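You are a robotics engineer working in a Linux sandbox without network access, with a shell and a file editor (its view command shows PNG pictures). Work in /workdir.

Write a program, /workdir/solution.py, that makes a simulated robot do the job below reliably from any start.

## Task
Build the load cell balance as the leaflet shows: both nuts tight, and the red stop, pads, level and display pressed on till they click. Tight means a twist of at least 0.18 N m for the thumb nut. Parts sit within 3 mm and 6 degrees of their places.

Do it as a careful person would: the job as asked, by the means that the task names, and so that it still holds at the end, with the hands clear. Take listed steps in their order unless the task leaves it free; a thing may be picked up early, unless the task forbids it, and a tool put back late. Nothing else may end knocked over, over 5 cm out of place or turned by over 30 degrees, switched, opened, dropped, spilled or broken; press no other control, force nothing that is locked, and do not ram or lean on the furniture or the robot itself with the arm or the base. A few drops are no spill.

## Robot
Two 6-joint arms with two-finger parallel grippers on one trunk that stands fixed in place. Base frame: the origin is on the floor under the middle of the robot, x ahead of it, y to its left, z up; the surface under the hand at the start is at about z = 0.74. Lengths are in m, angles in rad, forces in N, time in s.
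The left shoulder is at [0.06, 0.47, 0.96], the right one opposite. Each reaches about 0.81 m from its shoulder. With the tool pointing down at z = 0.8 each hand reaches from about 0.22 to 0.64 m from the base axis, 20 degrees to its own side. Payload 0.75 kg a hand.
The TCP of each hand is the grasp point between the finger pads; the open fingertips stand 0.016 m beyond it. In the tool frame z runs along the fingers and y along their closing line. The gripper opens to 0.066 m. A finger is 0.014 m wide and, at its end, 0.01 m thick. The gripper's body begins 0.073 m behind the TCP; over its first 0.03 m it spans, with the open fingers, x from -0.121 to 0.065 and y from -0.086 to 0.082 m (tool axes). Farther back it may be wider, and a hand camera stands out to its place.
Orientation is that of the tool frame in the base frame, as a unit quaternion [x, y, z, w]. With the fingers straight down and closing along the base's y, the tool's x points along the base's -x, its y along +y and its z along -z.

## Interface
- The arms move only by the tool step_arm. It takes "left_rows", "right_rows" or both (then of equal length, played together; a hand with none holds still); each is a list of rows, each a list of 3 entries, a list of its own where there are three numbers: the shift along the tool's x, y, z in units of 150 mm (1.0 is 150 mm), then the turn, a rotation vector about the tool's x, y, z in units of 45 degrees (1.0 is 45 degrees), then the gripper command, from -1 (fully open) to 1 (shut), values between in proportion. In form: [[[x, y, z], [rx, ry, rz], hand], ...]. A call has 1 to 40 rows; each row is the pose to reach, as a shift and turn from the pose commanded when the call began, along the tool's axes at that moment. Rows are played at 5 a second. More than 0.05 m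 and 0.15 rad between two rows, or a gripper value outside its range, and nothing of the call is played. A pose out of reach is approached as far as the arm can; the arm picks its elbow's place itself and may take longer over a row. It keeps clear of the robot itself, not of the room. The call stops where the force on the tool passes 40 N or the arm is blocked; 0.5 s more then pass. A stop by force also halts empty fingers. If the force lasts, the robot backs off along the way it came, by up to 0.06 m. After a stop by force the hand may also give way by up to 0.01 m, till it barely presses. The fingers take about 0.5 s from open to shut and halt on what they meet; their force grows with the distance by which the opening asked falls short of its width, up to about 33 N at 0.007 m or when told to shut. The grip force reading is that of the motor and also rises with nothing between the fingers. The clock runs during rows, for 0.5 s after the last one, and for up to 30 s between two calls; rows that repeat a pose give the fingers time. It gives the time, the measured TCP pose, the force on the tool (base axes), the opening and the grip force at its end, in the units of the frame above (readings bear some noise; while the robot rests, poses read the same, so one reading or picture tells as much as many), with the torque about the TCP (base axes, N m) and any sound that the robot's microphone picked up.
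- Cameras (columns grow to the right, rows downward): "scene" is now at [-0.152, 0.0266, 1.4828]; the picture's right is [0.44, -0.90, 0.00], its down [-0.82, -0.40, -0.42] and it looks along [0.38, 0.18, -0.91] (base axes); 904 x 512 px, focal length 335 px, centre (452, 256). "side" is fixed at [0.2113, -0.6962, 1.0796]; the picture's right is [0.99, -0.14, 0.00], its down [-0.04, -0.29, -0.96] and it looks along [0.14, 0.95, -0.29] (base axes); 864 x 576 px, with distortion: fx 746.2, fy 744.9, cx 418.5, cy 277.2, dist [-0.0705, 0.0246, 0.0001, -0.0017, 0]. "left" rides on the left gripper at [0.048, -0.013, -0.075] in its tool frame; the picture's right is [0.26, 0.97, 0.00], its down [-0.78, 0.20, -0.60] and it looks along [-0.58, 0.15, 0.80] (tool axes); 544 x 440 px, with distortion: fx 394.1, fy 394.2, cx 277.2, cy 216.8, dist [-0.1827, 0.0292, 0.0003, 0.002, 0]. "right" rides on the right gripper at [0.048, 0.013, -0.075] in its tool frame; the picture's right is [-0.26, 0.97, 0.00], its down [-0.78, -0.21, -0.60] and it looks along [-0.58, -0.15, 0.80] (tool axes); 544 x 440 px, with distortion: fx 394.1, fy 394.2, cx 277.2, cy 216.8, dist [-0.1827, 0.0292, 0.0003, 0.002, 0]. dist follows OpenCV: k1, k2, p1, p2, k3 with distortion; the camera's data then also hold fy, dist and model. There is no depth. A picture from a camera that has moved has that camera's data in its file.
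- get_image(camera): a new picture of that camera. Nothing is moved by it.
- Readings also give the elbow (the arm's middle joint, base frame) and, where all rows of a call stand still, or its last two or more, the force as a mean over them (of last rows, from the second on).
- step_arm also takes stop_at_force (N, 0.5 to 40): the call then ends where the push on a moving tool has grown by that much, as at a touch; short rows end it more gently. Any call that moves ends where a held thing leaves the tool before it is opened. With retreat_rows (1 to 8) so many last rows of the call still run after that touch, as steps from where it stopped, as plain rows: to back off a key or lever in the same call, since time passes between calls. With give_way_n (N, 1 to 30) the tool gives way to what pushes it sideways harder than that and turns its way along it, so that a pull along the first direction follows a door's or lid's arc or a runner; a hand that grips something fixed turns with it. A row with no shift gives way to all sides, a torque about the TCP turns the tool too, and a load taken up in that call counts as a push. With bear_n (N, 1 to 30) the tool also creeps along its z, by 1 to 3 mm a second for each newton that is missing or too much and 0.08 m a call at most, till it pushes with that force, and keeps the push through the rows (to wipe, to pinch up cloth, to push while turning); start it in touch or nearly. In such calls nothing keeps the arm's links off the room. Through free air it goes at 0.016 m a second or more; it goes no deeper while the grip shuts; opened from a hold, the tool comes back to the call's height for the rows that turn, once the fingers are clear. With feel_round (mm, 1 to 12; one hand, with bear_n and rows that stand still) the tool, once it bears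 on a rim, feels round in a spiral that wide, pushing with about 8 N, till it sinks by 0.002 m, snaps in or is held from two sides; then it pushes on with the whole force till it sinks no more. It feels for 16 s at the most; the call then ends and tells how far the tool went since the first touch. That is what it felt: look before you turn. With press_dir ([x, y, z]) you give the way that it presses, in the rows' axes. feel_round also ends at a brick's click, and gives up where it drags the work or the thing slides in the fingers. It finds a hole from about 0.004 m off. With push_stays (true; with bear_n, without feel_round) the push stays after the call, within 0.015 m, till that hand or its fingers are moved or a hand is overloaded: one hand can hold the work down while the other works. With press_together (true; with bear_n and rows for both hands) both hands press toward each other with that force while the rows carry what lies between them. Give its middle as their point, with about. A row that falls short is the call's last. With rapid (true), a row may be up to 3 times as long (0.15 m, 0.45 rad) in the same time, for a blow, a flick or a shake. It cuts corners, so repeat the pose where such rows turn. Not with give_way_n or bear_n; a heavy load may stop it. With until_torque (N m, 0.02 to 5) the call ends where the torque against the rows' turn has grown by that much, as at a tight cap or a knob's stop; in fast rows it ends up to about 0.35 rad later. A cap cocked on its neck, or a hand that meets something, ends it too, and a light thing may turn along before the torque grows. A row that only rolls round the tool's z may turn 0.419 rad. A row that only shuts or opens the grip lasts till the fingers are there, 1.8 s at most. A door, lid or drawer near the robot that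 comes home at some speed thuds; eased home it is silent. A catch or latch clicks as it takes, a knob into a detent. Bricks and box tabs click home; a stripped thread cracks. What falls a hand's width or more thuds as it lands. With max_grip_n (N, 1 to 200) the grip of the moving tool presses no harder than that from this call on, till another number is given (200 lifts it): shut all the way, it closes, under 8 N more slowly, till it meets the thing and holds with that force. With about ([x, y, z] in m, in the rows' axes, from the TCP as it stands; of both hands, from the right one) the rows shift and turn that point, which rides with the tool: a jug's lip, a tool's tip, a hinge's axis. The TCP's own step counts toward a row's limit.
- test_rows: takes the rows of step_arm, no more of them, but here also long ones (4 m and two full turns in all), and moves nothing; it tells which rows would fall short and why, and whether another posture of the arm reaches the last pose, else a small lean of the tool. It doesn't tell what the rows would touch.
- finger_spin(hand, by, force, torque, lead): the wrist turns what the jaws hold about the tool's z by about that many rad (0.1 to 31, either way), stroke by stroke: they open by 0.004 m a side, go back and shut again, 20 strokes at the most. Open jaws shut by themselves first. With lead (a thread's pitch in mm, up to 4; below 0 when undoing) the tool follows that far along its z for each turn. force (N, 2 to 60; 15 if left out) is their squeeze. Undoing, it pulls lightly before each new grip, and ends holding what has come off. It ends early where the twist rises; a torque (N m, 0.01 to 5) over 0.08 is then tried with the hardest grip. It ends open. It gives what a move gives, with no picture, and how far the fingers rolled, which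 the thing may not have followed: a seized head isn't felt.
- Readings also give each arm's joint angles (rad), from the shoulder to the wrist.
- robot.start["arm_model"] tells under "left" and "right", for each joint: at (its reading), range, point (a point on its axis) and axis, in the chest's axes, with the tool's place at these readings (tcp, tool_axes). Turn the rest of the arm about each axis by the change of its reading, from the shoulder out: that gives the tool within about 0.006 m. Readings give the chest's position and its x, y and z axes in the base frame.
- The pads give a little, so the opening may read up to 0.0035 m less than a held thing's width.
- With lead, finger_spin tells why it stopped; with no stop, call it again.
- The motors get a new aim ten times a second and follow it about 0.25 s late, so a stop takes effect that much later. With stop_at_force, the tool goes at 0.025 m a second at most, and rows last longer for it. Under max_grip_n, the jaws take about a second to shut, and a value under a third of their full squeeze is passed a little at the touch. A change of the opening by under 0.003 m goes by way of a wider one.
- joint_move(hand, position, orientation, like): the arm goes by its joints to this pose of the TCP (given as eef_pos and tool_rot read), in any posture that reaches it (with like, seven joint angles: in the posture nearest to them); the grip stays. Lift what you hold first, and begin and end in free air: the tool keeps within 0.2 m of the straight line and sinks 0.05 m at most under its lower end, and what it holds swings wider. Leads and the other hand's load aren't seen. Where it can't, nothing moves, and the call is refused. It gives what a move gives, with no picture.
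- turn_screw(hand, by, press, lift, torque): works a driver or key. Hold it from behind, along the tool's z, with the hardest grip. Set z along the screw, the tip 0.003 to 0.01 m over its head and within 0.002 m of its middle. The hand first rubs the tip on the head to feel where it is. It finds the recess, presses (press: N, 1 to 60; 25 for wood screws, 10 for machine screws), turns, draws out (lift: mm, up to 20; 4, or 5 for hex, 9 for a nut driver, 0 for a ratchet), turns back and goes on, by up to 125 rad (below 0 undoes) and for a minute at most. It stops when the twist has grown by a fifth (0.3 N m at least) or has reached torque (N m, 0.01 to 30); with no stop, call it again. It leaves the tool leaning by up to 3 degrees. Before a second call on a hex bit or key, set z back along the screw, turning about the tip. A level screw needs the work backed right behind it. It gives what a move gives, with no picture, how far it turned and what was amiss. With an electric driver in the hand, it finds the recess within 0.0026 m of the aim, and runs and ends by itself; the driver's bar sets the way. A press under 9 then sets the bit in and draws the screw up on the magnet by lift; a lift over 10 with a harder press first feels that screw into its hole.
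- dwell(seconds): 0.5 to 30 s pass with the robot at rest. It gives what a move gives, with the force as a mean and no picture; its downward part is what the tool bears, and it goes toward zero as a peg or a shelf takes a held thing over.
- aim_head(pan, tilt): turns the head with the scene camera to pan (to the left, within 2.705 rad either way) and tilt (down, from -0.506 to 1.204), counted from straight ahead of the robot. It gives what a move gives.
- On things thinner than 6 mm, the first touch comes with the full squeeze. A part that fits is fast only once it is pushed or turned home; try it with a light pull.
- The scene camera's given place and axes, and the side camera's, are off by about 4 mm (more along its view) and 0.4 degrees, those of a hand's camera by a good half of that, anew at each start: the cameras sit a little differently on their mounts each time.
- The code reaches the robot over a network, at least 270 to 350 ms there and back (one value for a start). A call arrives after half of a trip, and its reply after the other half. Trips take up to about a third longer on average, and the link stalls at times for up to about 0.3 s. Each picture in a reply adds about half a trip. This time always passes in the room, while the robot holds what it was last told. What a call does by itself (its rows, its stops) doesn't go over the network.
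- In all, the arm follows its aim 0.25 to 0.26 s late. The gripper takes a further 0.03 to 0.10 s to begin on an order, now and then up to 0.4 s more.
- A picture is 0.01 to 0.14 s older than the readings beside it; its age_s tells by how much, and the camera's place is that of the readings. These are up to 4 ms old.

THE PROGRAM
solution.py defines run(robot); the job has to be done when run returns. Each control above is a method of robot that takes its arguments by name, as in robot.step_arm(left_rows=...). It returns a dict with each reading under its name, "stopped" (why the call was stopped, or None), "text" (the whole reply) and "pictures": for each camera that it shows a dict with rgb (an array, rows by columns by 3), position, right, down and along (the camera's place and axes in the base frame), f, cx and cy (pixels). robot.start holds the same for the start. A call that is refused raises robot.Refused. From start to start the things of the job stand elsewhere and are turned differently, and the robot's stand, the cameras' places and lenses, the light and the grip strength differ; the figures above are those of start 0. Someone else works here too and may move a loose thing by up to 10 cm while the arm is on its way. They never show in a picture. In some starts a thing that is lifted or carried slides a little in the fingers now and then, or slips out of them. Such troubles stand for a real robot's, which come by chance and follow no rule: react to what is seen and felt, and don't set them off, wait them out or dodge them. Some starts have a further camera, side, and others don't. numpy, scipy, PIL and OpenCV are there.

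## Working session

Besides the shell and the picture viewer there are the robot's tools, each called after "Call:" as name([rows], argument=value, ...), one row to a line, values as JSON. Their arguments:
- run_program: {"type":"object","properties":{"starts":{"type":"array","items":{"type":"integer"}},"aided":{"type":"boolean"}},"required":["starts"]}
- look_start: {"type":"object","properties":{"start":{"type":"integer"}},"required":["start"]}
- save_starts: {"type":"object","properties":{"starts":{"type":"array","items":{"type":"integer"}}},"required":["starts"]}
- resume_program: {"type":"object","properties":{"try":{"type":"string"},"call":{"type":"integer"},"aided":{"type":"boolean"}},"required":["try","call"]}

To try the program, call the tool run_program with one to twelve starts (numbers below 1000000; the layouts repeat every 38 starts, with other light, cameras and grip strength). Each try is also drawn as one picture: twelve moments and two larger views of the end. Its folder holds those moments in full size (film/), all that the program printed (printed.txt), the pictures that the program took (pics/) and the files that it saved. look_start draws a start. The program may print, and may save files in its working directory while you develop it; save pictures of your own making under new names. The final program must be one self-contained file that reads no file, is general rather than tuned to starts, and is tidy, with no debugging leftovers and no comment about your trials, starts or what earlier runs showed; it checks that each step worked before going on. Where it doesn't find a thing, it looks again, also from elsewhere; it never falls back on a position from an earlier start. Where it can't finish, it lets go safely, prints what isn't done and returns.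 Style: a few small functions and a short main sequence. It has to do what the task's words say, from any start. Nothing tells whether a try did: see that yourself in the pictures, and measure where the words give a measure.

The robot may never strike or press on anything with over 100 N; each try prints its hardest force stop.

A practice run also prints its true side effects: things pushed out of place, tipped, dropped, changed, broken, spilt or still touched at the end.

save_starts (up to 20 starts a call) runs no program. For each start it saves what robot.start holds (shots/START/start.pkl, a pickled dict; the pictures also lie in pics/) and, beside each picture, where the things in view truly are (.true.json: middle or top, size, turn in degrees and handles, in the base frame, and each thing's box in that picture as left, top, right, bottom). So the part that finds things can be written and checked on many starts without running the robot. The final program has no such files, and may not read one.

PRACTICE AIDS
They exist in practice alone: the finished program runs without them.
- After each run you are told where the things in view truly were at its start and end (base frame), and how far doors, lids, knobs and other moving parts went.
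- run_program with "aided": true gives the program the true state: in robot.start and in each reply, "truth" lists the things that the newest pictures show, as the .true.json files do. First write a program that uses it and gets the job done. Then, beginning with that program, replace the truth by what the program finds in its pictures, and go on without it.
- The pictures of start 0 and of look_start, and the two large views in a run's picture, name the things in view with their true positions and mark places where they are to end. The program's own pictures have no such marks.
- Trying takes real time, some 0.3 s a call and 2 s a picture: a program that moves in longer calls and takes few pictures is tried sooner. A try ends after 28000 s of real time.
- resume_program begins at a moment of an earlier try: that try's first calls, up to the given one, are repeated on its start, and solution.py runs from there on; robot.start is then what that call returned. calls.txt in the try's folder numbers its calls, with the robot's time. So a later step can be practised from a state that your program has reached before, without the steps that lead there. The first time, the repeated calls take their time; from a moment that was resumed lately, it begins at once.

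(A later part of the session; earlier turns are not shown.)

Call:
run_program(starts=[200,201,202,203,204,205,206,207,208,209,210,211])

```text
start 200: the program ran to its end; ended at 1920 s after 887 calls; force stops 0; side effects: none; picture: runs/038_start200/film.png
truly, at the start (base frame, m): blue spacer middle [0.498, 0.142, 0.746], turned -89.0 degrees; bar load cell middle [0.287, 0.21, 0.765], turned -106.0 degrees; blue spacer middle [0.429, 0.184, 0.746], turned 174.0 degrees; pan carrier middle [0.292, -0.321, 0.748], turned 25.0 degrees; round pan middle [0.455, -0.34, 0.753], turned 81.0 degrees; overload stop middle [0.557, -0.004, 0.746], turned 142.0 degrees; thumb nut middle [0.612, 0.282, 0.747], turned 98.0 degrees; thumb nut middle [0.576, 0.14, 0.747], turned -61.0 degrees; bubble level middle [0.418, 0.124, 0.748], turned 62.0 degrees; display module middle [0.559, -0.126, 0.751], turned -105.0 degrees; pan pad middle [0.546, 0.23, 0.749], turned -44.0 degrees; pan pad middle [0.379, 0.245, 0.749], turned 102.0 degrees; pan pad middle [0.563, 0.326, 0.749], turned 133.0 degrees; pan pad middle [0.486, -0.041, 0.749], turned 61.0 degrees; balance base middle [0.365, -0.07, 0.768], turned -90.0 degrees; red weight tin middle [0.395, 0.385, 0.748], turned -102.0 degrees
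truly, at the end (base frame, m): blue spacer middle [0.385, -0.091, 0.794], turned -90.0 degrees; bar load cell middle [0.386, -0.039, 0.791], turned -90.0 degrees; blue spacer middle [0.386, 0.013, 0.76], turned 90.0 degrees; pan carrier middle [0.385, -0.091, 0.808], turned 90.0 degrees; round pan middle [0.386, -0.092, 0.835], turned 113.0 degrees; overload stop middle [0.387, -0.092, 0.76], turned 113.0 degrees; thumb nut middle [0.386, 0.014, 0.795], turned -50.0 degrees; thumb nut middle [0.385, -0.092, 0.816], turned -91.0 degrees; bubble level middle [0.31, -0.164, 0.762], turned 122.0 degrees; display module middle [0.31, 0.001, 0.765], turned -89.0 degrees; pan pad middle [0.339, -0.091, 0.818], turned -58.0 degrees; pan pad middle [0.431, -0.091, 0.818], turned 132.0 degrees; pan pad middle [0.385, -0.045, 0.818], turned 88.0 degrees; pan pad middle [0.386, -0.137, 0.818], turned 92.0 degrees; yellow tipped slug middle [0.35, -0.51, 0.76], turned 0.0 degrees; green tipped slug middle [0.305, -0.51, 0.76], turned 0.0 degrees
truly, parts that move: brown mailer right inner wall turns from 90 (shut) to 0 (open) degrees: 0 at the start, 0 to 0 on the way, 0 at the end
first spacer: the spacer is not where it seemed to be
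The balance is built.

start 201: the program ran to its end; ended at 1969 s after 956 calls; force stops 0; side effects: none; picture: runs/038_start201/film.png
truly, at the start (base frame, m): blue spacer middle [0.668, 0.388, 0.746], turned 61.0 degrees; bar load cell middle [0.374, 0.354, 0.765], turned -11.0 degrees; blue spacer middle [0.384, 0.26, 0.746], turned -116.0 degrees; pan carrier middle [0.437, -0.141, 0.748], turned -87.0 degrees; round pan middle [0.586, -0.202, 0.753], turned 83.0 degrees; overload stop middle [0.574, 0.453, 0.746], turned 24.0 degrees; thumb nut middle [0.626, 0.146, 0.747], turned -108.0 degrees; thumb nut middle [0.567, 0.172, 0.747], turned 69.0 degrees; bubble level middle [0.614, 0.206, 0.748], turned -87.0 degrees; display module middle [0.616, -0.082, 0.751], turned -160.0 degrees; pan pad middle [0.482, 0.386, 0.749], turned 167.0 degrees; pan pad middle [0.542, 0.31, 0.749], turned -84.0 degrees; pan pad middle [0.439, 0.264, 0.749], turned 32.0 degrees; pan pad middle [0.539, 0.114, 0.749], turned -151.0 degrees; balance base middle [0.415, 0.08, 0.768], turned -90.0 degrees; red weight tin middle [0.445, 0.535, 0.748], turned -102.0 degrees
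truly, at the end (base frame, m): blue spacer middle [0.436, 0.058, 0.794], turned 90.0 degrees; bar load cell middle [0.435, 0.111, 0.791], turned -90.0 degrees; blue spacer middle [0.436, 0.164, 0.76], turned -90.0 degrees; pan carrier middle [0.436, 0.058, 0.808], turned -90.0 degrees; round pan middle [0.434, 0.057, 0.835], turned 145.0 degrees; overload stop middle [0.436, 0.058, 0.76], turned 25.0 degrees; thumb nut middle [0.435, 0.058, 0.816], turned -170.0 degrees; thumb nut middle [0.436, 0.164, 0.795], turned 12.0 degrees; bubble level middle [0.36, -0.014, 0.762], turned 19.0 degrees; display module middle [0.36, 0.151, 0.765], turned -90.0 degrees; pan pad middle [0.39, 0.059, 0.818], turned 151.0 degrees; pan pad middle [0.435, 0.012, 0.818], turned -117.0 degrees; pan pad middle [0.436, 0.104, 0.818], turned 1.0 degrees; pan pad middle [0.482, 0.058, 0.818], turned -151.0 degrees; check weight body middle [0.435, -0.51, 0.788], turned -90.0 degrees; blue weight case middle [0.35, 0.53, 0.748], turned -84.0 degrees
first nut: the arm was stopped in row 8 (left hand): the held thing left the tool
carrier: the carrier is not where it seemed to be
level: the level does not go on
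The balance is built.

start 202: the program ran to its end; ended at 1665 s after 774 calls; force stops 0; side effects: none; picture: runs/038_start202/film.png
truly, at the start (base frame, m): blue spacer middle [0.608, 0.312, 0.746], turned -33.0 degrees; bar load cell middle [0.36, 0.305, 0.765], turned -88.0 degrees; blue spacer middle [0.429, 0.358, 0.746], turned -178.0 degrees; pan carrier middle [0.412, -0.182, 0.748], turned 173.0 degrees; round pan middle [0.555, -0.202, 0.753], turned 0.0 degrees; overload stop middle [0.594, 0.171, 0.746], turned -168.0 degrees; thumb nut middle [0.295, 0.362, 0.747], turned -48.0 degrees; thumb nut middle [0.598, 0.482, 0.747], turned -46.0 degrees; bubble level middle [0.545, 0.242, 0.748], turned 174.0 degrees; display module middle [0.599, 0.072, 0.751], turned -88.0 degrees; pan pad middle [0.304, -0.059, 0.749], turned -89.0 degrees; pan pad middle [0.301, 0.049, 0.749], turned 36.0 degrees; pan pad middle [0.478, -0.082, 0.749], turned 125.0 degrees; pan pad middle [0.529, 0.098, 0.749], turned -21.0 degrees; balance base middle [0.415, 0.08, 0.768], turned -90.0 degrees; green tipped slug middle [0.355, -0.36, 0.76], turned 0.0 degrees
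truly, at the end (base frame, m): blue spacer middle [0.435, 0.058, 0.794], turned -90.0 degrees; bar load cell middle [0.435, 0.111, 0.791], turned -90.0 degrees; blue spacer middle [0.435, 0.163, 0.76], turned 90.0 degrees; pan carrier middle [0.435, 0.058, 0.808], turned -90.0 degrees; round pan middle [0.435, 0.058, 0.835], turned 69.0 degrees; overload stop middle [0.436, 0.058, 0.76], turned -152.0 degrees; thumb nut middle [0.435, 0.058, 0.816], turned -121.0 degrees; thumb nut middle [0.435, 0.164, 0.795], turned -129.0 degrees; bubble level middle [0.36, -0.015, 0.762], turned 144.0 degrees; display module middle [0.359, 0.15, 0.765], turned -89.0 degrees; pan pad middle [0.436, 0.012, 0.818], turned -29.0 degrees; pan pad middle [0.481, 0.058, 0.818], turned 7.0 degrees; pan pad middle [0.389, 0.058, 0.818], turned 106.0 degrees; pan pad middle [0.435, 0.104, 0.818], turned -22.0 degrees; check weight body middle [0.435, -0.51, 0.788], turned -90.0 degrees; blue weight case middle [0.35, 0.53, 0.748], turned -84.0 degrees
load cell: the load cell is not where it seemed to be
The balance is built.

start 203: the program ran to its end; ended at 1791 s after 857 calls; force stops 0; side effects: none; picture: runs/038_start203/film.png
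truly, at the start (base frame, m): blue spacer middle [0.43, 0.493, 0.746], turned 166.0 degrees; bar load cell middle [0.352, 0.399, 0.765], turned 85.0 degrees; blue spacer middle [0.559, 0.306, 0.746], turned 106.0 degrees; pan carrier middle [0.351, -0.174, 0.748], turned 149.0 degrees; round pan middle [0.544, -0.093, 0.753], turned 19.0 degrees; overload stop middle [0.529, 0.073, 0.746], turned -57.0 degrees; thumb nut middle [0.573, 0.412, 0.747], turned 84.0 degrees; thumb nut middle [0.514, 0.433, 0.747], turned -115.0 degrees; bubble level middle [0.518, 0.366, 0.748], turned -167.0 degrees; display module middle [0.443, 0.34, 0.751], turned -108.0 degrees; pan pad middle [0.608, 0.136, 0.749], turned -133.0 degrees; pan pad middle [0.572, 0.122, 0.749], turned -47.0 degrees; pan pad middle [0.547, 0.233, 0.749], turned -89.0 degrees; pan pad middle [0.302, 0.249, 0.749], turned -70.0 degrees; check weight body middle [0.435, -0.46, 0.788], turned -90.0 degrees; blue weight case middle [0.35, 0.58, 0.748], turned -84.0 degrees
truly, at the end (base frame, m): blue spacer middle [0.436, 0.213, 0.76], turned 90.0 degrees; bar load cell middle [0.436, 0.16, 0.791], turned -90.0 degrees; blue spacer middle [0.436, 0.107, 0.794], turned 90.0 degrees; pan carrier middle [0.437, 0.107, 0.808], turned 90.0 degrees; round pan middle [0.439, 0.109, 0.836], turned 0.0 degrees; overload stop middle [0.436, 0.107, 0.76], turned -73.0 degrees; thumb nut middle [0.436, 0.107, 0.816], turned -3.0 degrees; thumb nut middle [0.436, 0.213, 0.795], turned 177.0 degrees; bubble level middle [0.36, 0.035, 0.762], turned 147.0 degrees; display module middle [0.36, 0.2, 0.765], turned -90.0 degrees; pan pad middle [0.483, 0.107, 0.818], turned -88.0 degrees; pan pad middle [0.437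, 0.061, 0.818], turned -60.0 degrees; pan pad middle [0.437, 0.153, 0.818], turned -103.0 degrees; pan pad middle [0.391, 0.107, 0.818], turned -86.0 degrees; check weight body middle [0.435, -0.46, 0.788], turned -90.0 degrees; blue weight case middle [0.35, 0.58, 0.748], turned -84.0 degrees
display: the display is not where it seemed to be
display: the display does not go on
pan: the pan is not where it seemed to be
The balance is built.

start 204: the program ran to its end; ended at 2019 s after 966 calls; force stops 0; side effects: none; picture: runs/038_start204/film.png
truly, at the start (base frame, m): blue spacer middle [0.552, 0.23, 0.746], turned -12.0 degrees; bar load cell middle [0.336, 0.262, 0.765], turned -96.0 degrees; blue spacer middle [0.431, 0.251, 0.746], turned -20.0 degrees; pan carrier middle [0.283, -0.237, 0.748], turned -14.0 degrees; round pan middle [0.46, -0.225, 0.753], turned 30.0 degrees; overload stop middle [0.432, 0.181, 0.746], turned 111.0 degrees; thumb nut middle [0.598, 0.129, 0.747], turned -36.0 degrees; thumb nut middle [0.418, 0.41, 0.747], turned -103.0 degrees; bubble level middle [0.499, 0.068, 0.748], turned -98.0 degrees; display module middle [0.536, -0.09, 0.751], turned -178.0 degrees; pan pad middle [0.588, 0.086, 0.749], turned -78.0 degrees; pan pad middle [0.583, -0.007, 0.749], turned -171.0 degrees; pan pad middle [0.275, 0.195, 0.749], turned -62.0 degrees; pan pad middle [0.526, 0.175, 0.749], turned 153.0 degrees; balance base middle [0.365, 0.03, 0.768], turned -90.0 degrees; blue weight case middle [0.3, 0.48, 0.748], turned -84.0 degrees
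truly, at the end (base frame, m): blue spacer middle [0.387, 0.007, 0.794], turned -90.0 degrees; bar load cell middle [0.387, 0.06, 0.791], turned -90.0 degrees; blue spacer middle [0.386, 0.113, 0.76], turned -90.0 degrees; pan carrier middle [0.386, 0.006, 0.808], turned 90.0 degrees; round pan middle [0.386, 0.005, 0.835], turned 48.0 degrees; overload stop middle [0.386, 0.007, 0.76], turned 141.0 degrees; thumb nut middle [0.387, 0.007, 0.816], turned -175.0 degrees; thumb nut middle [0.386, 0.113, 0.795], turned 155.0 degrees; bubble level middle [0.31, -0.065, 0.762], turned -103.0 degrees; display module middle [0.31, 0.1, 0.765], turned -90.0 degrees; pan pad middle [0.34, 0.006, 0.818], turned 147.0 degrees; pan pad middle [0.386, 0.052, 0.818], turned 162.0 degrees; pan pad middle [0.432, 0.006, 0.818], turned -60.0 degrees; pan pad middle [0.386, -0.04, 0.818], turned 123.0 degrees; check weight body middle [0.385, -0.56, 0.788], turned -90.0 degrees; yellow tipped slug middle [0.35, -0.41, 0.76], turned 0.0 degrees
first spacer: the spacer is not where it seemed to be
pad 3: the pad 3 does not go on
display: the display has slid in the fingers
The balance is built.

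start 205: the program ran to its end; ended at 1856 s after 871 calls; force stops 0; side effects: none; picture: runs/038_start205/film.png
truly, at the start (base frame, m): blue spacer middle [0.478, 0.23, 0.746], turned -104.0 degrees; bar load cell middle [0.295, 0.174, 0.765], turned -91.0 degrees; blue spacer middle [0.595, 0.05, 0.746], turned -54.0 degrees; pan carrier middle [0.403, -0.308, 0.748], turned 50.0 degrees; round pan middle [0.614, -0.32, 0.753], turned -90.0 degrees; overload stop middle [0.577, 0.263, 0.746], turned -139.0 degrees; thumb nut middle [0.412, 0.221, 0.747], turned -72.0 degrees; thumb nut middle [0.449, 0.338, 0.747], turned -62.0 degrees; bubble level middle [0.526, 0.185, 0.748], turned -97.0 degrees; display module middle [0.608, -0.167, 0.751], turned 4.0 degrees; pan pad middle [0.303, -0.035, 0.749], turned -149.0 degrees; pan pad middle [0.666, 0.247, 0.749], turned -160.0 degrees; pan pad middle [0.388, 0.145, 0.749], turned 102.0 degrees; pan pad middle [0.449, 0.16, 0.749], turned 16.0 degrees; balance base middle [0.415, -0.02, 0.768], turned -90.0 degrees; green tipped slug middle [0.355, -0.46, 0.76], turned 0.0 degrees
truly, at the end (base frame, m): blue spacer middle [0.436, 0.064, 0.76], turned -90.0 degrees; bar load cell middle [0.436, 0.011, 0.791], turned -90.0 degrees; blue spacer middle [0.436, -0.042, 0.794], turned -91.0 degrees; pan carrier middle [0.436, -0.042, 0.808], turned 89.0 degrees; round pan middle [0.434, -0.041, 0.835], turned -55.0 degrees; overload stop middle [0.436, -0.042, 0.76], turned 176.0 degrees; thumb nut middle [0.435, -0.042, 0.816], turned -72.0 degrees; thumb nut middle [0.435, 0.064, 0.795], turned -132.0 degrees; bubble level middle [0.36, -0.114, 0.762], turned -112.0 degrees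; display module middle [0.36, 0.051, 0.765], turned -90.0 degrees; pan pad middle [0.39, -0.041, 0.818], turned -119.0 degrees; pan pad middle [0.482, -0.042, 0.818], turned 140.0 degrees; pan pad middle [0.436, 0.004, 0.818], turned 86.0 degrees; pan pad middle [0.435, -0.087, 0.818], turned 90.0 degrees; green tipped slug middle [0.355, -0.46, 0.76], turned 0.0 degrees; yellow tipped slug middle [0.4, -0.46, 0.76], turned 0.0 degrees
pan: the arm was stopped in row 9 (right hand): the held thing left the tool
The balance is built.

start 206: the program ran to its end; ended at 2139 s after 1002 calls; force stops 0; side effects: none; picture: runs/038_start206/film.png
truly, at the start (base frame, m): blue spacer middle [0.41, 0.162, 0.746], turned -170.0 degrees; bar load cell middle [0.337, 0.22, 0.765], turned -91.0 degrees; blue spacer middle [0.569, 0.194, 0.746], turned -45.0 degrees; pan carrier middle [0.372, -0.241, 0.748], turned -118.0 degrees; round pan middle [0.564, -0.287, 0.753], turned 13.0 degrees; overload stop middle [0.51, 0.216, 0.746], turned 31.0 degrees; thumb nut middle [0.464, 0.236, 0.747], turned -36.0 degrees; thumb nut middle [0.453, 0.299, 0.747], turned 167.0 degrees; bubble level middle [0.417, 0.227, 0.748], turned 0.0 degrees; display module middle [0.551, -0.002, 0.751], turned 54.0 degrees; pan pad middle [0.29, 0.164, 0.749], turned 71.0 degrees; pan pad middle [0.588, 0.273, 0.749], turned 36.0 degrees; pan pad middle [0.646, -0.102, 0.749], turned -150.0 degrees; pan pad middle [0.278, 0.125, 0.749], turned 70.0 degrees; blue weight case middle [0.35, 0.43, 0.748], turned -84.0 degrees; balance base middle [0.415, -0.02, 0.768], turned -90.0 degrees
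truly, at the end (base frame, m): blue spacer middle [0.437, 0.063, 0.76], turned 90.0 degrees; bar load cell middle [0.437, 0.011, 0.791], turned -90.0 degrees; blue spacer middle [0.437, -0.042, 0.794], turned -90.0 degrees; pan carrier middle [0.437, -0.042, 0.808], turned -90.0 degrees; round pan middle [0.437, -0.044, 0.835], turned 49.0 degrees; overload stop middle [0.437, -0.043, 0.76], turned 0.0 degrees; thumb nut middle [0.437, 0.063, 0.795], turned -95.0 degrees; thumb nut middle [0.437, -0.042, 0.816], turned 165.0 degrees; bubble level middle [0.36, -0.115, 0.762], turned -46.0 degrees; display module middle [0.361, 0.05, 0.765], turned -90.0 degrees; pan pad middle [0.438, -0.088, 0.818], turned 145.0 degrees; pan pad middle [0.437, 0.004, 0.818], turned -8.0 degrees; pan pad middle [0.483, -0.042, 0.818], turned -150.0 degrees; pan pad middle [0.391, -0.043, 0.818], turned 115.0 degrees; green tipped slug middle [0.355, -0.46, 0.76], turned 0.0 degrees; yellow tipped slug middle [0.4, -0.46, 0.76], turned 0.0 degrees
display: the display does not go on
display: the display does not go on
The balance is built.

start 207: the program ran to its end; ended at 1594 s after 783 calls; force stops 0; side effects: none; picture: runs/038_start207/film.png
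truly, at the start (base frame, m): blue spacer middle [0.618, 0.342, 0.746], turned 1.0 degrees; bar load cell middle [0.367, 0.324, 0.765], turned -98.0 degrees; blue spacer middle [0.552, 0.154, 0.746], turned 163.0 degrees; pan carrier middle [0.333, -0.24, 0.748], turned 133.0 degrees; round pan middle [0.564, -0.17, 0.753], turned -35.0 degrees; overload stop middle [0.587, 0.204, 0.746], turned -106.0 degrees; thumb nut middle [0.539, 0.245, 0.747], turned 30.0 degrees; thumb nut middle [0.501, 0.397, 0.747], turned -66.0 degrees; bubble level middle [0.605, 0.425, 0.748], turned -107.0 degrees; display module middle [0.368, -0.114, 0.751], turned 177.0 degrees; pan pad middle [0.555, 0.105, 0.749], turned 170.0 degrees; pan pad middle [0.31, 0.314, 0.749], turned -58.0 degrees; pan pad middle [0.559, 0.354, 0.749], turned 87.0 degrees; pan pad middle [0.487, 0.299, 0.749], turned -13.0 degrees; balance base middle [0.415, 0.08, 0.768], turned -90.0 degrees; blue weight case middle [0.35, 0.53, 0.748], turned -84.0 degrees
truly, at the end (base frame, m): blue spacer middle [0.437, 0.162, 0.76], turned -90.0 degrees; bar load cell middle [0.436, 0.109, 0.791], turned -91.0 degrees; blue spacer middle [0.436, 0.056, 0.794], turned 89.0 degrees; pan carrier middle [0.435, 0.056, 0.808], turned -91.0 degrees; round pan middle [0.435, 0.057, 0.835], turned 24.0 degrees; overload stop middle [0.436, 0.057, 0.76], turned -92.0 degrees; thumb nut middle [0.435, 0.056, 0.816], turned -12.0 degrees; thumb nut middle [0.436, 0.163, 0.795], turned -134.0 degrees; bubble level middle [0.359, -0.015, 0.762], turned -167.0 degrees; display module middle [0.36, 0.15, 0.765], turned -90.0 degrees; pan pad middle [0.389, 0.056, 0.818], turned -146.0 degrees; pan pad middle [0.436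, 0.102, 0.818], turned -90.0 degrees; pan pad middle [0.435, 0.01, 0.818], turned 56.0 degrees; pan pad middle [0.481, 0.055, 0.818], turned -43.0 degrees; check weight body middle [0.435, -0.51, 0.788], turned -90.0 degrees; blue weight case middle [0.35, 0.53, 0.748], turned -84.0 degrees
The balance is built.

start 208: the program ran to its end; ended at 1626 s after 807 calls; force stops 0; side effects: none; picture: runs/038_start208/film.png
truly, at the start (base frame, m): blue spacer middle [0.617, 0.413, 0.746], turned -1.0 degrees; bar load cell middle [0.312, 0.371, 0.765], turned -99.0 degrees; blue spacer middle [0.386, 0.295, 0.746], turned -16.0 degrees; pan carrier middle [0.35, -0.081, 0.748], turned 12.0 degrees; round pan middle [0.524, -0.145, 0.753], turned -5.0 degrees; overload stop middle [0.438, 0.314, 0.746], turned -92.0 degrees; thumb nut middle [0.299, 0.213, 0.747], turned -178.0 degrees; thumb nut middle [0.535, 0.336, 0.747], turned 161.0 degrees; bubble level middle [0.58, 0.25, 0.748], turned 35.0 degrees; display module middle [0.617, 0.159, 0.751], turned 14.0 degrees; pan pad middle [0.583, 0.343, 0.749], turned -153.0 degrees; pan pad middle [0.594, 0.038, 0.749], turned -4.0 degrees; pan pad middle [0.524, 0.047, 0.749], turned 91.0 degrees; pan pad middle [0.506, 0.293, 0.749], turned 95.0 degrees; balance base middle [0.415, 0.13, 0.768], turned -90.0 degrees; blue weight case middle [0.35, 0.58, 0.748], turned -84.0 degrees
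truly, at the end (base frame, m): blue spacer middle [0.436, 0.107, 0.794], turned -90.0 degrees; bar load cell middle [0.437, 0.16, 0.791], turned -90.0 degrees; blue spacer middle [0.437, 0.213, 0.76], turned -90.0 degrees; pan carrier middle [0.437, 0.106, 0.808], turned 90.0 degrees; round pan middle [0.436, 0.106, 0.835], turned 56.0 degrees; overload stop middle [0.436, 0.107, 0.76], turned -139.0 degrees; thumb nut middle [0.436, 0.107, 0.816], turned 111.0 degrees; thumb nut middle [0.436, 0.213, 0.795], turned 93.0 degrees; bubble level middle [0.359, 0.035, 0.762], turned 79.0 degrees; display module middle [0.36, 0.2, 0.765], turned -90.0 degrees; pan pad middle [0.391, 0.107, 0.818], turned 146.0 degrees; pan pad middle [0.483, 0.106, 0.818], turned -5.0 degrees; pan pad middle [0.436, 0.06, 0.818], turned 46.0 degrees; pan pad middle [0.437, 0.152, 0.818], turned 48.0 degrees; check weight body middle [0.435, -0.46, 0.788], turned -90.0 degrees; blue weight case middle [0.35, 0.58, 0.748], turned -84.0 degrees
The balance is built.

start 209: the program ran to its end; ended at 1499 s after 732 calls; force stops 0; side effects: none; picture: runs/038_start209/film.png
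truly, at the start (base frame, m): blue spacer middle [0.407, 0.335, 0.746], turned 98.0 degrees; bar load cell middle [0.318, 0.392, 0.765], turned 56.0 degrees; blue spacer middle [0.519, 0.4, 0.746], turned -85.0 degrees; pan carrier middle [0.305, -0.111, 0.748], turned 90.0 degrees; round pan middle [0.491, -0.096, 0.753], turned 157.0 degrees; overload stop middle [0.536, 0.498, 0.746], turned -87.0 degrees; thumb nut middle [0.525, 0.331, 0.747], turned 97.0 degrees; thumb nut middle [0.413, 0.462, 0.747], turned -131.0 degrees; bubble level middle [0.49, 0.247, 0.748], turned 59.0 degrees; display module middle [0.523, 0.107, 0.751], turned -169.0 degrees; pan pad middle [0.63, 0.42, 0.749], turned -4.0 degrees; pan pad middle [0.536, 0.037, 0.749], turned 72.0 degrees; pan pad middle [0.464, 0.336, 0.749], turned 98.0 degrees; pan pad middle [0.441, 0.408, 0.749], turned -21.0 degrees; balance base middle [0.365, 0.13, 0.768], turned -90.0 degrees; yellow tipped slug middle [0.35, -0.31, 0.76], turned 0.0 degrees
truly, at the end (base frame, m): blue spacer middle [0.387, 0.214, 0.76], turned 90.0 degrees; bar load cell middle [0.387, 0.159, 0.791], turned -90.0 degrees; blue spacer middle [0.387, 0.106, 0.794], turned -90.0 degrees; pan carrier middle [0.387, 0.106, 0.808], turned 90.0 degrees; round pan middle [0.387, 0.107, 0.835], turned -123.0 degrees; overload stop middle [0.387, 0.107, 0.76], turned -131.0 degrees; thumb nut middle [0.387, 0.106, 0.816], turned -176.0 degrees; thumb nut middle [0.387, 0.213, 0.795], turned 168.0 degrees; bubble level middle [0.31, 0.035, 0.762], turned 58.0 degrees; display module middle [0.311, 0.2, 0.765], turned -90.0 degrees; pan pad middle [0.433, 0.106, 0.818], turned -50.0 degrees; pan pad middle [0.387, 0.06,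 0.818], turned 27.0 degrees; pan pad middle [0.341, 0.106, 0.818], turned 96.0 degrees; pan pad middle [0.387, 0.152, 0.818], turned -67.0 degrees; check weight body middle [0.385, -0.46, 0.788], turned -90.0 degrees; blue weight case middle [0.3, 0.58, 0.748], turned -84.0 degrees
The balance is built.

start 210: the program ran to its end; ended at 1837 s after 880 calls; force stops 0; side effects: none; picture: runs/038_start210/film.png
truly, at the start (base frame, m): blue spacer middle [0.435, 0.299, 0.746], turned 20.0 degrees; bar load cell middle [0.362, 0.433, 0.765], turned -21.0 degrees; blue spacer middle [0.669, 0.38, 0.746], turned 124.0 degrees; pan carrier middle [0.395, -0.172, 0.748], turned -27.0 degrees; round pan middle [0.559, -0.137, 0.753], turned -1.0 degrees; overload stop middle [0.555, 0.254, 0.746], turned -62.0 degrees; thumb nut middle [0.301, 0.238, 0.747], turned -20.0 degrees; thumb nut middle [0.497, 0.447, 0.747], turned -108.0 degrees; bubble level middle [0.569, 0.359, 0.748], turned -138.0 degrees; display module middle [0.555, 0.021, 0.751], turned 99.0 degrees; pan pad middle [0.51, 0.233, 0.749], turned 78.0 degrees; pan pad middle [0.58, 0.202, 0.749], turned 6.0 degrees; pan pad middle [0.62, 0.282, 0.749], turned 117.0 degrees; pan pad middle [0.294, 0.196, 0.749], turned 12.0 degrees; balance base middle [0.415, 0.08, 0.768], turned -90.0 degrees; blue weight case middle [0.35, 0.53, 0.748], turned -84.0 degrees
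truly, at the end (base frame, m): blue spacer middle [0.435, 0.163, 0.76], turned -89.0 degrees; bar load cell middle [0.435, 0.11, 0.791], turned -90.0 degrees; blue spacer middle [0.436, 0.057, 0.794], turned 90.0 degrees; pan carrier middle [0.436, 0.057, 0.808], turned 90.0 degrees; round pan middle [0.437, 0.058, 0.835], turned 0.0 degrees; overload stop middle [0.436, 0.058, 0.76], turned -32.0 degrees; thumb nut middle [0.435, 0.164, 0.795], turned -42.0 degrees; thumb nut middle [0.436, 0.057, 0.816], turned 126.0 degrees; bubble level middle [0.359, -0.015, 0.762], turned 177.0 degrees; display module middle [0.359, 0.15, 0.765], turned -89.0 degrees; pan pad middle [0.482, 0.057, 0.818], turned 12.0 degrees; pan pad middle [0.436, 0.103, 0.818], turned 160.0 degrees; pan pad middle [0.39, 0.057, 0.818], turned 116.0 degrees; pan pad middle [0.436, 0.011, 0.818], turned -6.0 degrees; check weight body middle [0.435, -0.51, 0.788], turned -90.0 degrees; blue weight case middle [0.35, 0.53, 0.748], turned -84.0 degrees
pad 4: the pad 4 does not go on
The balance is built.

start 211: the program ran to its end; ended at 2248 s after 1076 calls; force stops 0; side effects: none; picture: runs/038_start211/film.png
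truly, at the start (base frame, m): blue spacer middle [0.435, 0.249, 0.746], turned 22.0 degrees; bar load cell middle [0.466, 0.343, 0.765], turned 12.0 degrees; blue spacer middle [0.595, 0.234, 0.746], turned -142.0 degrees; pan carrier middle [0.412, -0.304, 0.748], turned 105.0 degrees; round pan middle [0.572, -0.333, 0.753], turned -79.0 degrees; overload stop middle [0.682, 0.167, 0.746], turned 79.0 degrees; thumb nut middle [0.511, 0.241, 0.747], turned 6.0 degrees; thumb nut middle [0.484, 0.157, 0.747], turned -52.0 degrees; bubble level middle [0.546, 0.144, 0.748], turned 126.0 degrees; display module middle [0.63, -0.14, 0.751], turned -6.0 degrees; pan pad middle [0.416, 0.137, 0.749], turned 5.0 degrees; pan pad middle [0.344, 0.072, 0.749], turned -104.0 degrees; pan pad middle [0.438, 0.178, 0.749], turned -135.0 degrees; pan pad middle [0.473, -0.21, 0.749], turned 95.0 degrees; balance base middle [0.465, -0.02, 0.768], turned -90.0 degrees; blue weight case middle [0.4, 0.43, 0.748], turned -84.0 degrees
truly, at the end (base frame, m): blue spacer middle [0.491, 0.062, 0.76], turned -90.0 degrees; bar load cell middle [0.491, 0.009, 0.791], turned -90.0 degrees; blue spacer middle [0.491, -0.044, 0.794], turned -91.0 degrees; pan carrier middle [0.491, -0.044, 0.808], turned 89.0 degrees; round pan middle [0.49, -0.044, 0.835], turned -14.0 degrees; overload stop middle [0.49, -0.044, 0.76], turned 50.0 degrees; thumb nut middle [0.491, 0.062, 0.795], turned -51.0 degrees; thumb nut middle [0.491, -0.044, 0.816], turned -80.0 degrees; bubble level middle [0.413, -0.116, 0.762], turned -158.0 degrees; display module middle [0.415, 0.049, 0.765], turned -90.0 degrees; pan pad middle [0.537, -0.045, 0.818], turned -12.0 degrees; pan pad middle [0.49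, -0.09, 0.818], turned -89.0 degrees; pan pad middle [0.492, 0.002, 0.818], turned -121.0 degrees; pan pad middle [0.445, -0.043, 0.818], turned 92.0 degrees; green tipped slug middle [0.405, -0.46, 0.76], turned 0.0 degrees; yellow tipped slug middle [0.45, -0.46, 0.76], turned 0.0 degrees
pad 4: the pad is not where it seemed to be
The balance is built.
```

```bash
cd /workdir; ls runs/038_start203; ls runs/038_start203/pics | tail -8; tail -12 runs/038_start203/calls.txt | cut -c1-160; grep -h "pan off" runs/03[1235]_*/log.txt | cut -c1-130 | tail -50
```

```text
calls.txt
film
film.png
pics
printed.txt
solution.py
903_right.json
903_right.png
905_right.json
905_right.png
907_right.json
907_right.png
916_right.json
916_right.png
846 1762.8 s step_arm
847 1765.9 s step_arm
848 1769.0 s step_arm
849 1771.1 s step_arm
850 1772.5 s step_arm
851 1774.0 s step_arm
852 1776.5 s step_arm
853 1780.4 s step_arm
854 1780.8 s get_image
855 1782.4 s step_arm
856 1785.1 s step_arm
857 1791.0 s step_arm
  pan off [-0.22 -0.87] -1.06 1.37 (436.0 -44.0 835.0 151.0) (436.0 -42.0 808.0 -90.0)
  pan off [-0.66  6.25] 1.59 4.5 (433.0 16.0 837.0 -149.0) (434.0 10.0 808.0 -90.0)
  pan off [-0.21 -0.24] -0.35 1.57 (433.0 10.0 835.0 -149.0) (434.0 10.0 808.0 -90.0)
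  pan off [1.   1.65] -1.88 1.4 (437.0 -42.0 835.0 -43.0) (436.0 -44.0 808.0 -91.0)
  pan off [ 0.2  -0.46] -1.55 1.51 (436.0 -44.0 835.0 -43.0) (436.0 -44.0 808.0 -91.0)
  pan off [0.79 1.83] -1.17 1.36 (386.0 -90.0 835.0 113.0) (386.0 -92.0 808.0 90.0)
  pan off [ 0.16 -0.19] -1.14 1.11 (386.0 -92.0 835.0 113.0) (386.0 -92.0 808.0 90.0)
  pan off [1.57 8.56] 1.39 4.65 (487.0 -35.0 837.0 -26.0) (486.0 -43.0 808.0 92.0)
  pan off [ 0.88 -0.52] -0.71 1.78 (486.0 -44.0 835.0 -26.0) (486.0 -43.0 808.0 92.0)
  pan off [0.79 7.5 ] 1.73 4.23 (490.0 14.0 837.0 -28.0) (490.0 7.0 808.0 92.0)
  pan off [ 1.18 -0.59] -0.85 1.21 (491.0 6.0 835.0 -30.0) (490.0 7.0 808.0 92.0)
  pan off [-6.02  7.76] 0.72 5.04 (379.0 116.0 837.0 82.0) (386.0 109.0 808.0 90.0)
  pan off [-0.26 -1.15] -1.38 1.02 (385.0 108.0 835.0 84.0) (386.0 109.0 808.0 90.0)
  pan off [-0.35 -1.61] -0.81 1.28 (437.0 4.0 835.0 39.0) (438.0 6.0 808.0 90.0)
  pan off [ 1.26 -1.63] -0.82 0.86 (389.0 104.0 835.0 -90.0) (388.0 106.0 808.0 -89.0)
  pan off [ 0.39 -0.85] -0.46 1.15 (388.0 105.0 835.0 -90.0) (388.0 106.0 808.0 -89.0)
  pan off [ 2.24 -0.2 ] -1.51 0.83 (437.0 107.0 835.0 0.0) (436.0 107.0 808.0 90.0)
  pan off [-0.87 -0.1 ] -1.74 2.0 (435.0 107.0 835.0 0.0) (436.0 107.0 808.0 90.0)
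  pan off [2.41 3.56] 1.01 3.79 (388.0 9.0 837.0 47.0) (386.0 6.0 808.0 89.0)
  pan off [ 0.29 -0.5 ] -0.78 1.47 (386.0 5.0 835.0 46.0) (386.0 6.0 808.0 89.0)
  pan off [1.42 9.56] 1.41 4.36 (487.0 -28.0 837.0 -12.0) (487.0 -37.0 808.0 90.0)
  pan off [-2.31 -0.75] -0.58 1.79 (484.0 -38.0 835.0 -10.0) (487.0 -37.0 808.0 90.0)
  pan off [-2.07  7.85] 2.42 4.65 (488.0 15.0 837.0 -29.0) (491.0 7.0 808.0 90.0)
  pan off [2.9  0.75] -1.16 1.15 (493.0 7.0 835.0 -32.0) (491.0 7.0 808.0 90.0)
  pan off [1.19 0.25] -1.33 0.89 (491.0 7.0 835.0 -31.0) (491.0 7.0 808.0 90.0)
  pan off [0.55 7.97] 0.5 3.04 (487.0 65.0 837.0 -112.0) (487.0 58.0 808.0 90.0)
  pan off [-1.18 -1.72] -1.03 1.03 (486.0 56.0 835.0 -108.0) (487.0 58.0 808.0 90.0)
  pan off [ 0.63 -0.06] -1.28 0.76 (487.0 57.0 835.0 -108.0) (487.0 58.0 808.0 90.0)
  pan off [1.2  2.56] -0.8 1.76 (435.0 -40.0 835.0 152.0) (435.0 -42.0 808.0 -90.0)
  pan off [-0.23  0.35] -1.12 1.69 (434.0 -42.0 835.0 152.0) (435.0 -42.0 808.0 -90.0)
  pan off [-0.66  6.74] 1.49 4.57 (433.0 15.0 837.0 -148.0) (435.0 9.0 808.0 -90.0)
  pan off [0.06 0.24] -1.23 1.32 (434.0 9.0 835.0 -148.0) (435.0 9.0 808.0 -90.0)
  pan off [1.42 1.77] -0.94 1.75 (439.0 -40.0 835.0 -40.0) (437.0 -42.0 808.0 -90.0)
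  pan off [0.35 0.94] -1.46 1.59 (437.0 -41.0 835.0 -40.0) (437.0 -42.0 808.0 -90.0)
  pan off [-0.8  1.5] -0.75 1.1 (435.0 9.0 835.0 -153.0) (436.0 8.0 808.0 -90.0)
  pan off [ 2.46 -0.21] -0.62 1.47 (389.0 57.0 835.0 15.0) (387.0 58.0 808.0 89.0)
  pan off [ 0.62 -0.03] -1.04 1.2 (387.0 57.0 835.0 15.0) (387.0 58.0 808.0 89.0)
  pan off [ 2.52 -0.5 ] -1.22 1.01 (437.0 56.0 835.0 -153.0) (435.0 57.0 808.0 -90.0)
  pan off [0.08 0.16] -0.99 1.25 (434.0 57.0 835.0 -153.0) (435.0 57.0 808.0 -90.0)
  pan off [-1.86  1.12] -0.63 1.29 (434.0 58.0 835.0 145.0) (436.0 57.0 808.0 -90.0)
  pan off [ 0.49 -0.14] -0.92 1.37 (436.0 57.0 835.0 145.0) (436.0 57.0 808.0 -90.0)
  pan off [2.58 8.78] 1.59 4.79 (439.0 -33.0 837.0 -54.0) (437.0 -41.0 808.0 90.0)
  pan off [0.88 0.74] -0.75 1.95 (437.0 -41.0 835.0 -54.0) (437.0 -41.0 808.0 90.0)
  pan off [-1.2  -0.63] -0.28 1.26 (434.0 57.0 835.0 25.0) (436.0 58.0 808.0 -91.0)
  pan off [-5.87  6.04] 2.02 5.27 (380.0 114.0 837.0 -122.0) (386.0 108.0 808.0 90.0)
  pan off [-0.31  0.2 ] -0.49 1.22 (385.0 108.0 835.0 -122.0) (386.0 108.0 808.0 90.0)
  pan off [1.19 8.63] 1.57 4.76 (486.0 -30.0 837.0 -25.0) (486.0 -38.0 808.0 93.0)
  pan off [ 0.38 -0.72] -0.44 1.84 (486.0 -39.0 835.0 -26.0) (486.0 -38.0 808.0 93.0)
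  pan off [ 1.4  -2.16] -0.3 1.45 (487.0 3.0 837.0 135.0) (486.0 6.0 808.0 90.0)
  pan off [-0.03 -0.65] -1.3 1.38 (485.0 5.0 835.0 135.0) (486.0 6.0 808.0 90.0)
```

View /workdir/runs/038_start203/film.png

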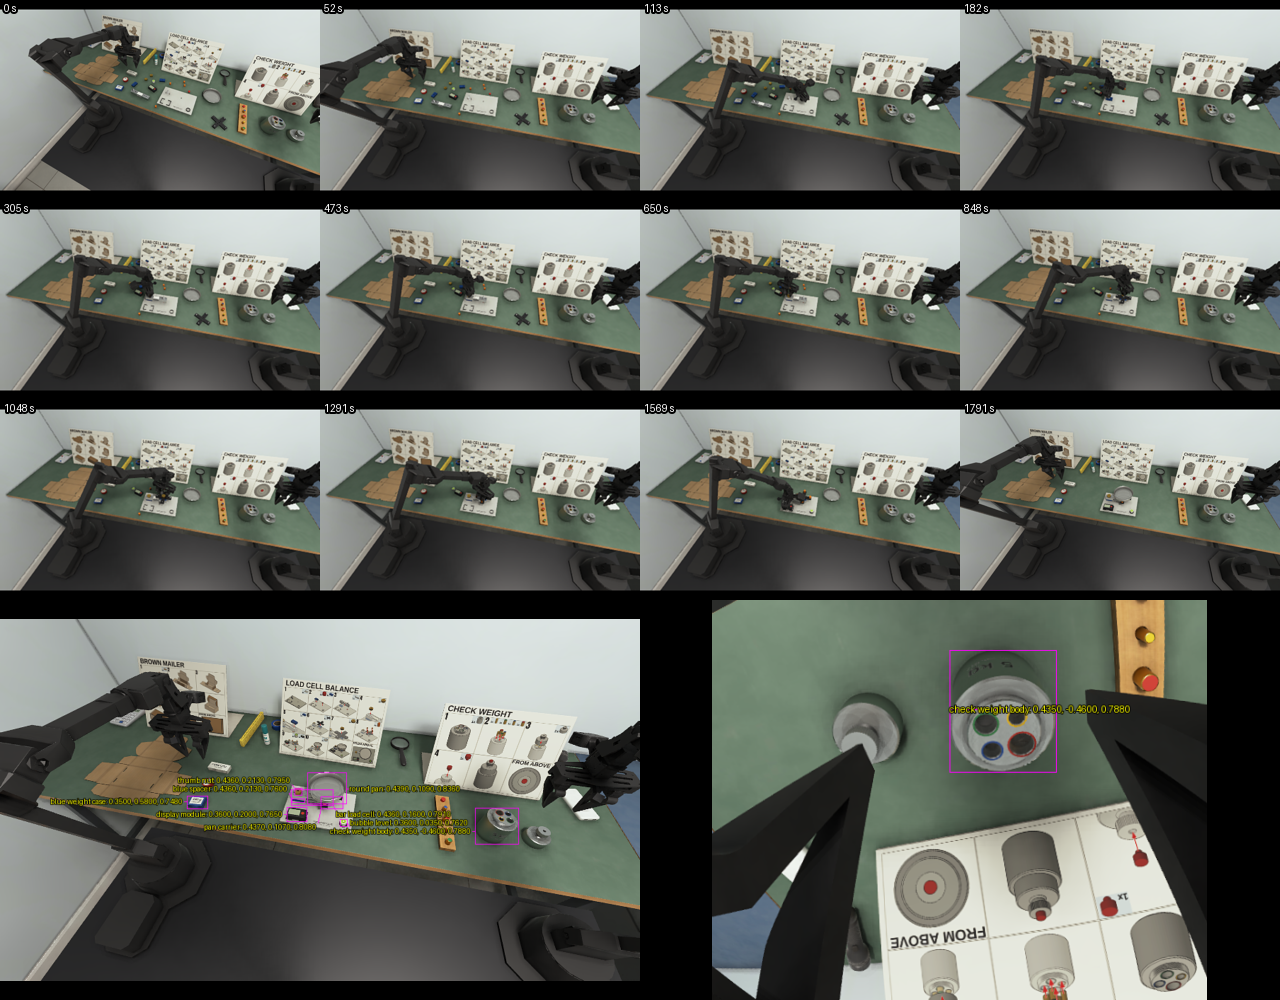

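```bash
cd /workdir; md5sum solution.py dev/final_038.py; wc -l solution.py; ls src; ls runs | tail -20; grep -n "def centre_pan" -A75 src/h_hand.py
```

```text
1596f65b5a7deb82a6ab570e080899f6  solution.py
1596f65b5a7deb82a6ab570e080899f6  dev/final_038.py
1555 solution.py
a_geom.py
b_vision.py
c_parts.py
d_arm.py
e_plan.py
f_move.py
g_survey.py
h_hand.py
i_job.py
035_start98
036_start146
036_start150
036_start157
037_start147
037_start152
037_start160
038_start200
038_start201
038_start202
038_start203
038_start204
038_start205
038_start206
038_start207
038_start208
038_start209
038_start210
038_start211
off
280:def centre_pan(bench, step):
281-    """Looks down on the pan, and pushes it by its rim till it has dropped over the pads."""
282-    pan, seat, shows = bench.built[step.name], bench.seat(step), False
283-    for side in 0, 0, 40, -40, 0, 40, -40:
284-        arm = bench.arm
285-        arm.opening = OPEN
286-        view = view_from(bench, arm, apply(seat, (0, 0, 26)), 20, side, 240)
287-        see_base(bench, arm, view)
288-        if see_built(bench, view, step.name):
289-            *offset, height = apply(pan.pose, (0, 0, 13)) - apply(seat, (0, 0, 13))
290-            say("pan off", np.array(offset), height, np.degrees(np.arccos(pan.pose[2, 2])), true("round pan"), true("carrier"))
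291-            if norm(offset) < 1.8 and height < 0.8:
292-                return
293-            push_pan(bench, seat, offset)
294-            shows = True
295-    if not shows:
296-        del bench.built[step.name]
297-    raise Trouble("the pan does not sit on the pads")
298-
299-
300-# ---------------------------------------------------------------- screwing
301-
302-def regrip(bench, name, hold, angle):
303-    """Opens the fingers round a nut, rolls the wrist back to an angle and shuts them again by sight."""
304-    arm, nut = bench.arm, bench.built[name]
305-    arm.relax()
306-    arm.grip(42)
307-    arm.roll(angle, 0.41)
308-    if not see_built(bench, arm.look(), name):
309-        raise Trouble("the %s is not to be seen between the fingers" % name)
310-    tool = at(*nut.pose[:3, 3]) @ hold
311-    tool = tool @ rz(angle - arm.solve(tool)[5])
312-    arm.settle(tool, 0.8)
313-    for _ in range(2):
314-        arm.relax()
315-        if norm((arm.tool - tool)[:3, 3]) < 2.5:
316-            break
317-        arm.settle(tool, 0.8)
318-    arm.grip(0)
319-    say("regrip", (arm.tool - tool)[:3, 3], nut.pose[:3, 3], arm.gap, true("thumb nut"), true("base"))
320-    if abs(arm.gap - 24.7) > 2:
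321-        raise Trouble("the fingers missed the %s" % name)
322-
323-
324-def run_down(bench, name, hold, middle, reach):
325-    """Turns a nut stroke by stroke till it is snug."""
326-    for _ in range(int(30 / reach)):
327-        regrip(bench, name, hold, middle - reach)
328-        if "torque" in bench.arm.roll(middle + reach, 0.25, until_torque=0.11):
329-            return
330-
331-
332-def tighten(bench, name, hold, middle):
333-    """Gives a snug nut short efforts; tells whether it stood fast against the twist that is asked."""
334-    arm, efforts, heights = bench.arm, [], []
335-    for count in range(10):
336-        start = middle - 0.35 - 0.13 * (count % 3)
337-        regrip(bench, name, hold, start)
338-        heights.append(bench.built[name].pose[2, 3])
339-        efforts.append(max(0 if arm.roll(start + angle, 0.025) else (arm.command - arm.q)[5] * STIFFNESS[5]
340-                           for angle in (0.25, 0.45, 0.65, 0.85)))
341-        say("effort", efforts[-1], arm.reply[arm.side + "_torque"], arm.gap)
342-        if max(efforts) < 0.1:
343-            return False
344-    say("tightened", np.array(heights) - heights[0])
345-    return sum(effort >= TIGHT for effort in efforts) >= 4 and np.mean(heights[:3]) - np.mean(heights[-3:]) < 0.45
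346-
347-
348-def screw(bench, step):
349-    """Runs a nut down its stud and tightens it."""
350-    nut = bench.built[step.name]
351-    room = Room(bench, nut)
352-    options = [(*room.best(grasp, NUT, nut.pose), grasp) for grasp in grasps([bench.arm], NUT)]
353-    _, pose, grasp = min(options, key=lambda option: option[0] + 100 * option[2].lean ** 2)
354-    if pose is None:
355-        raise Trouble("there is no room to turn the %s" % step.name)
```

```bash
cd /workdir; cat runs/038_start203/printed.txt; ls runs/038_start203; ls runs/038_start203/pics | tail -20; tail -30 runs/038_start203/calls.txt
```

```text
display: the display is not where it seemed to be
display: the display does not go on
pan: the pan is not where it seemed to be
The balance is built.
calls.txt
film
film.png
pics
printed.txt
solution.py
881_left.json
881_left.png
885_right.json
885_right.png
887_right.json
887_right.png
893_scene.json
893_scene.png
896_right.json
896_right.png
898_right.json
898_right.png
903_right.json
903_right.png
905_right.json
905_right.png
907_right.json
907_right.png
916_right.json
916_right.png
828 1724.5 s step_arm
829 1730.0 s step_arm
830 1731.5 s aim_head
831 1731.9 s get_image
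832 1735.2 s joint_move
833 1739.8 s step_arm
834 1740.1 s get_image
835 1743.3 s step_arm
836 1743.6 s get_image
837 1746.1 s step_arm
838 1748.4 s step_arm
839 1750.1 s step_arm
840 1752.4 s step_arm
841 1752.8 s get_image
842 1756.9 s step_arm
843 1757.2 s get_image
844 1759.8 s step_arm
845 1760.2 s get_image
846 1762.8 s step_arm
847 1765.9 s step_arm
848 1769.0 s step_arm
849 1771.1 s step_arm
850 1772.5 s step_arm
851 1774.0 s step_arm
852 1776.5 s step_arm
853 1780.4 s step_arm
854 1780.8 s get_image
855 1782.4 s step_arm
856 1785.1 s step_arm
857 1791.0 s step_arm
```

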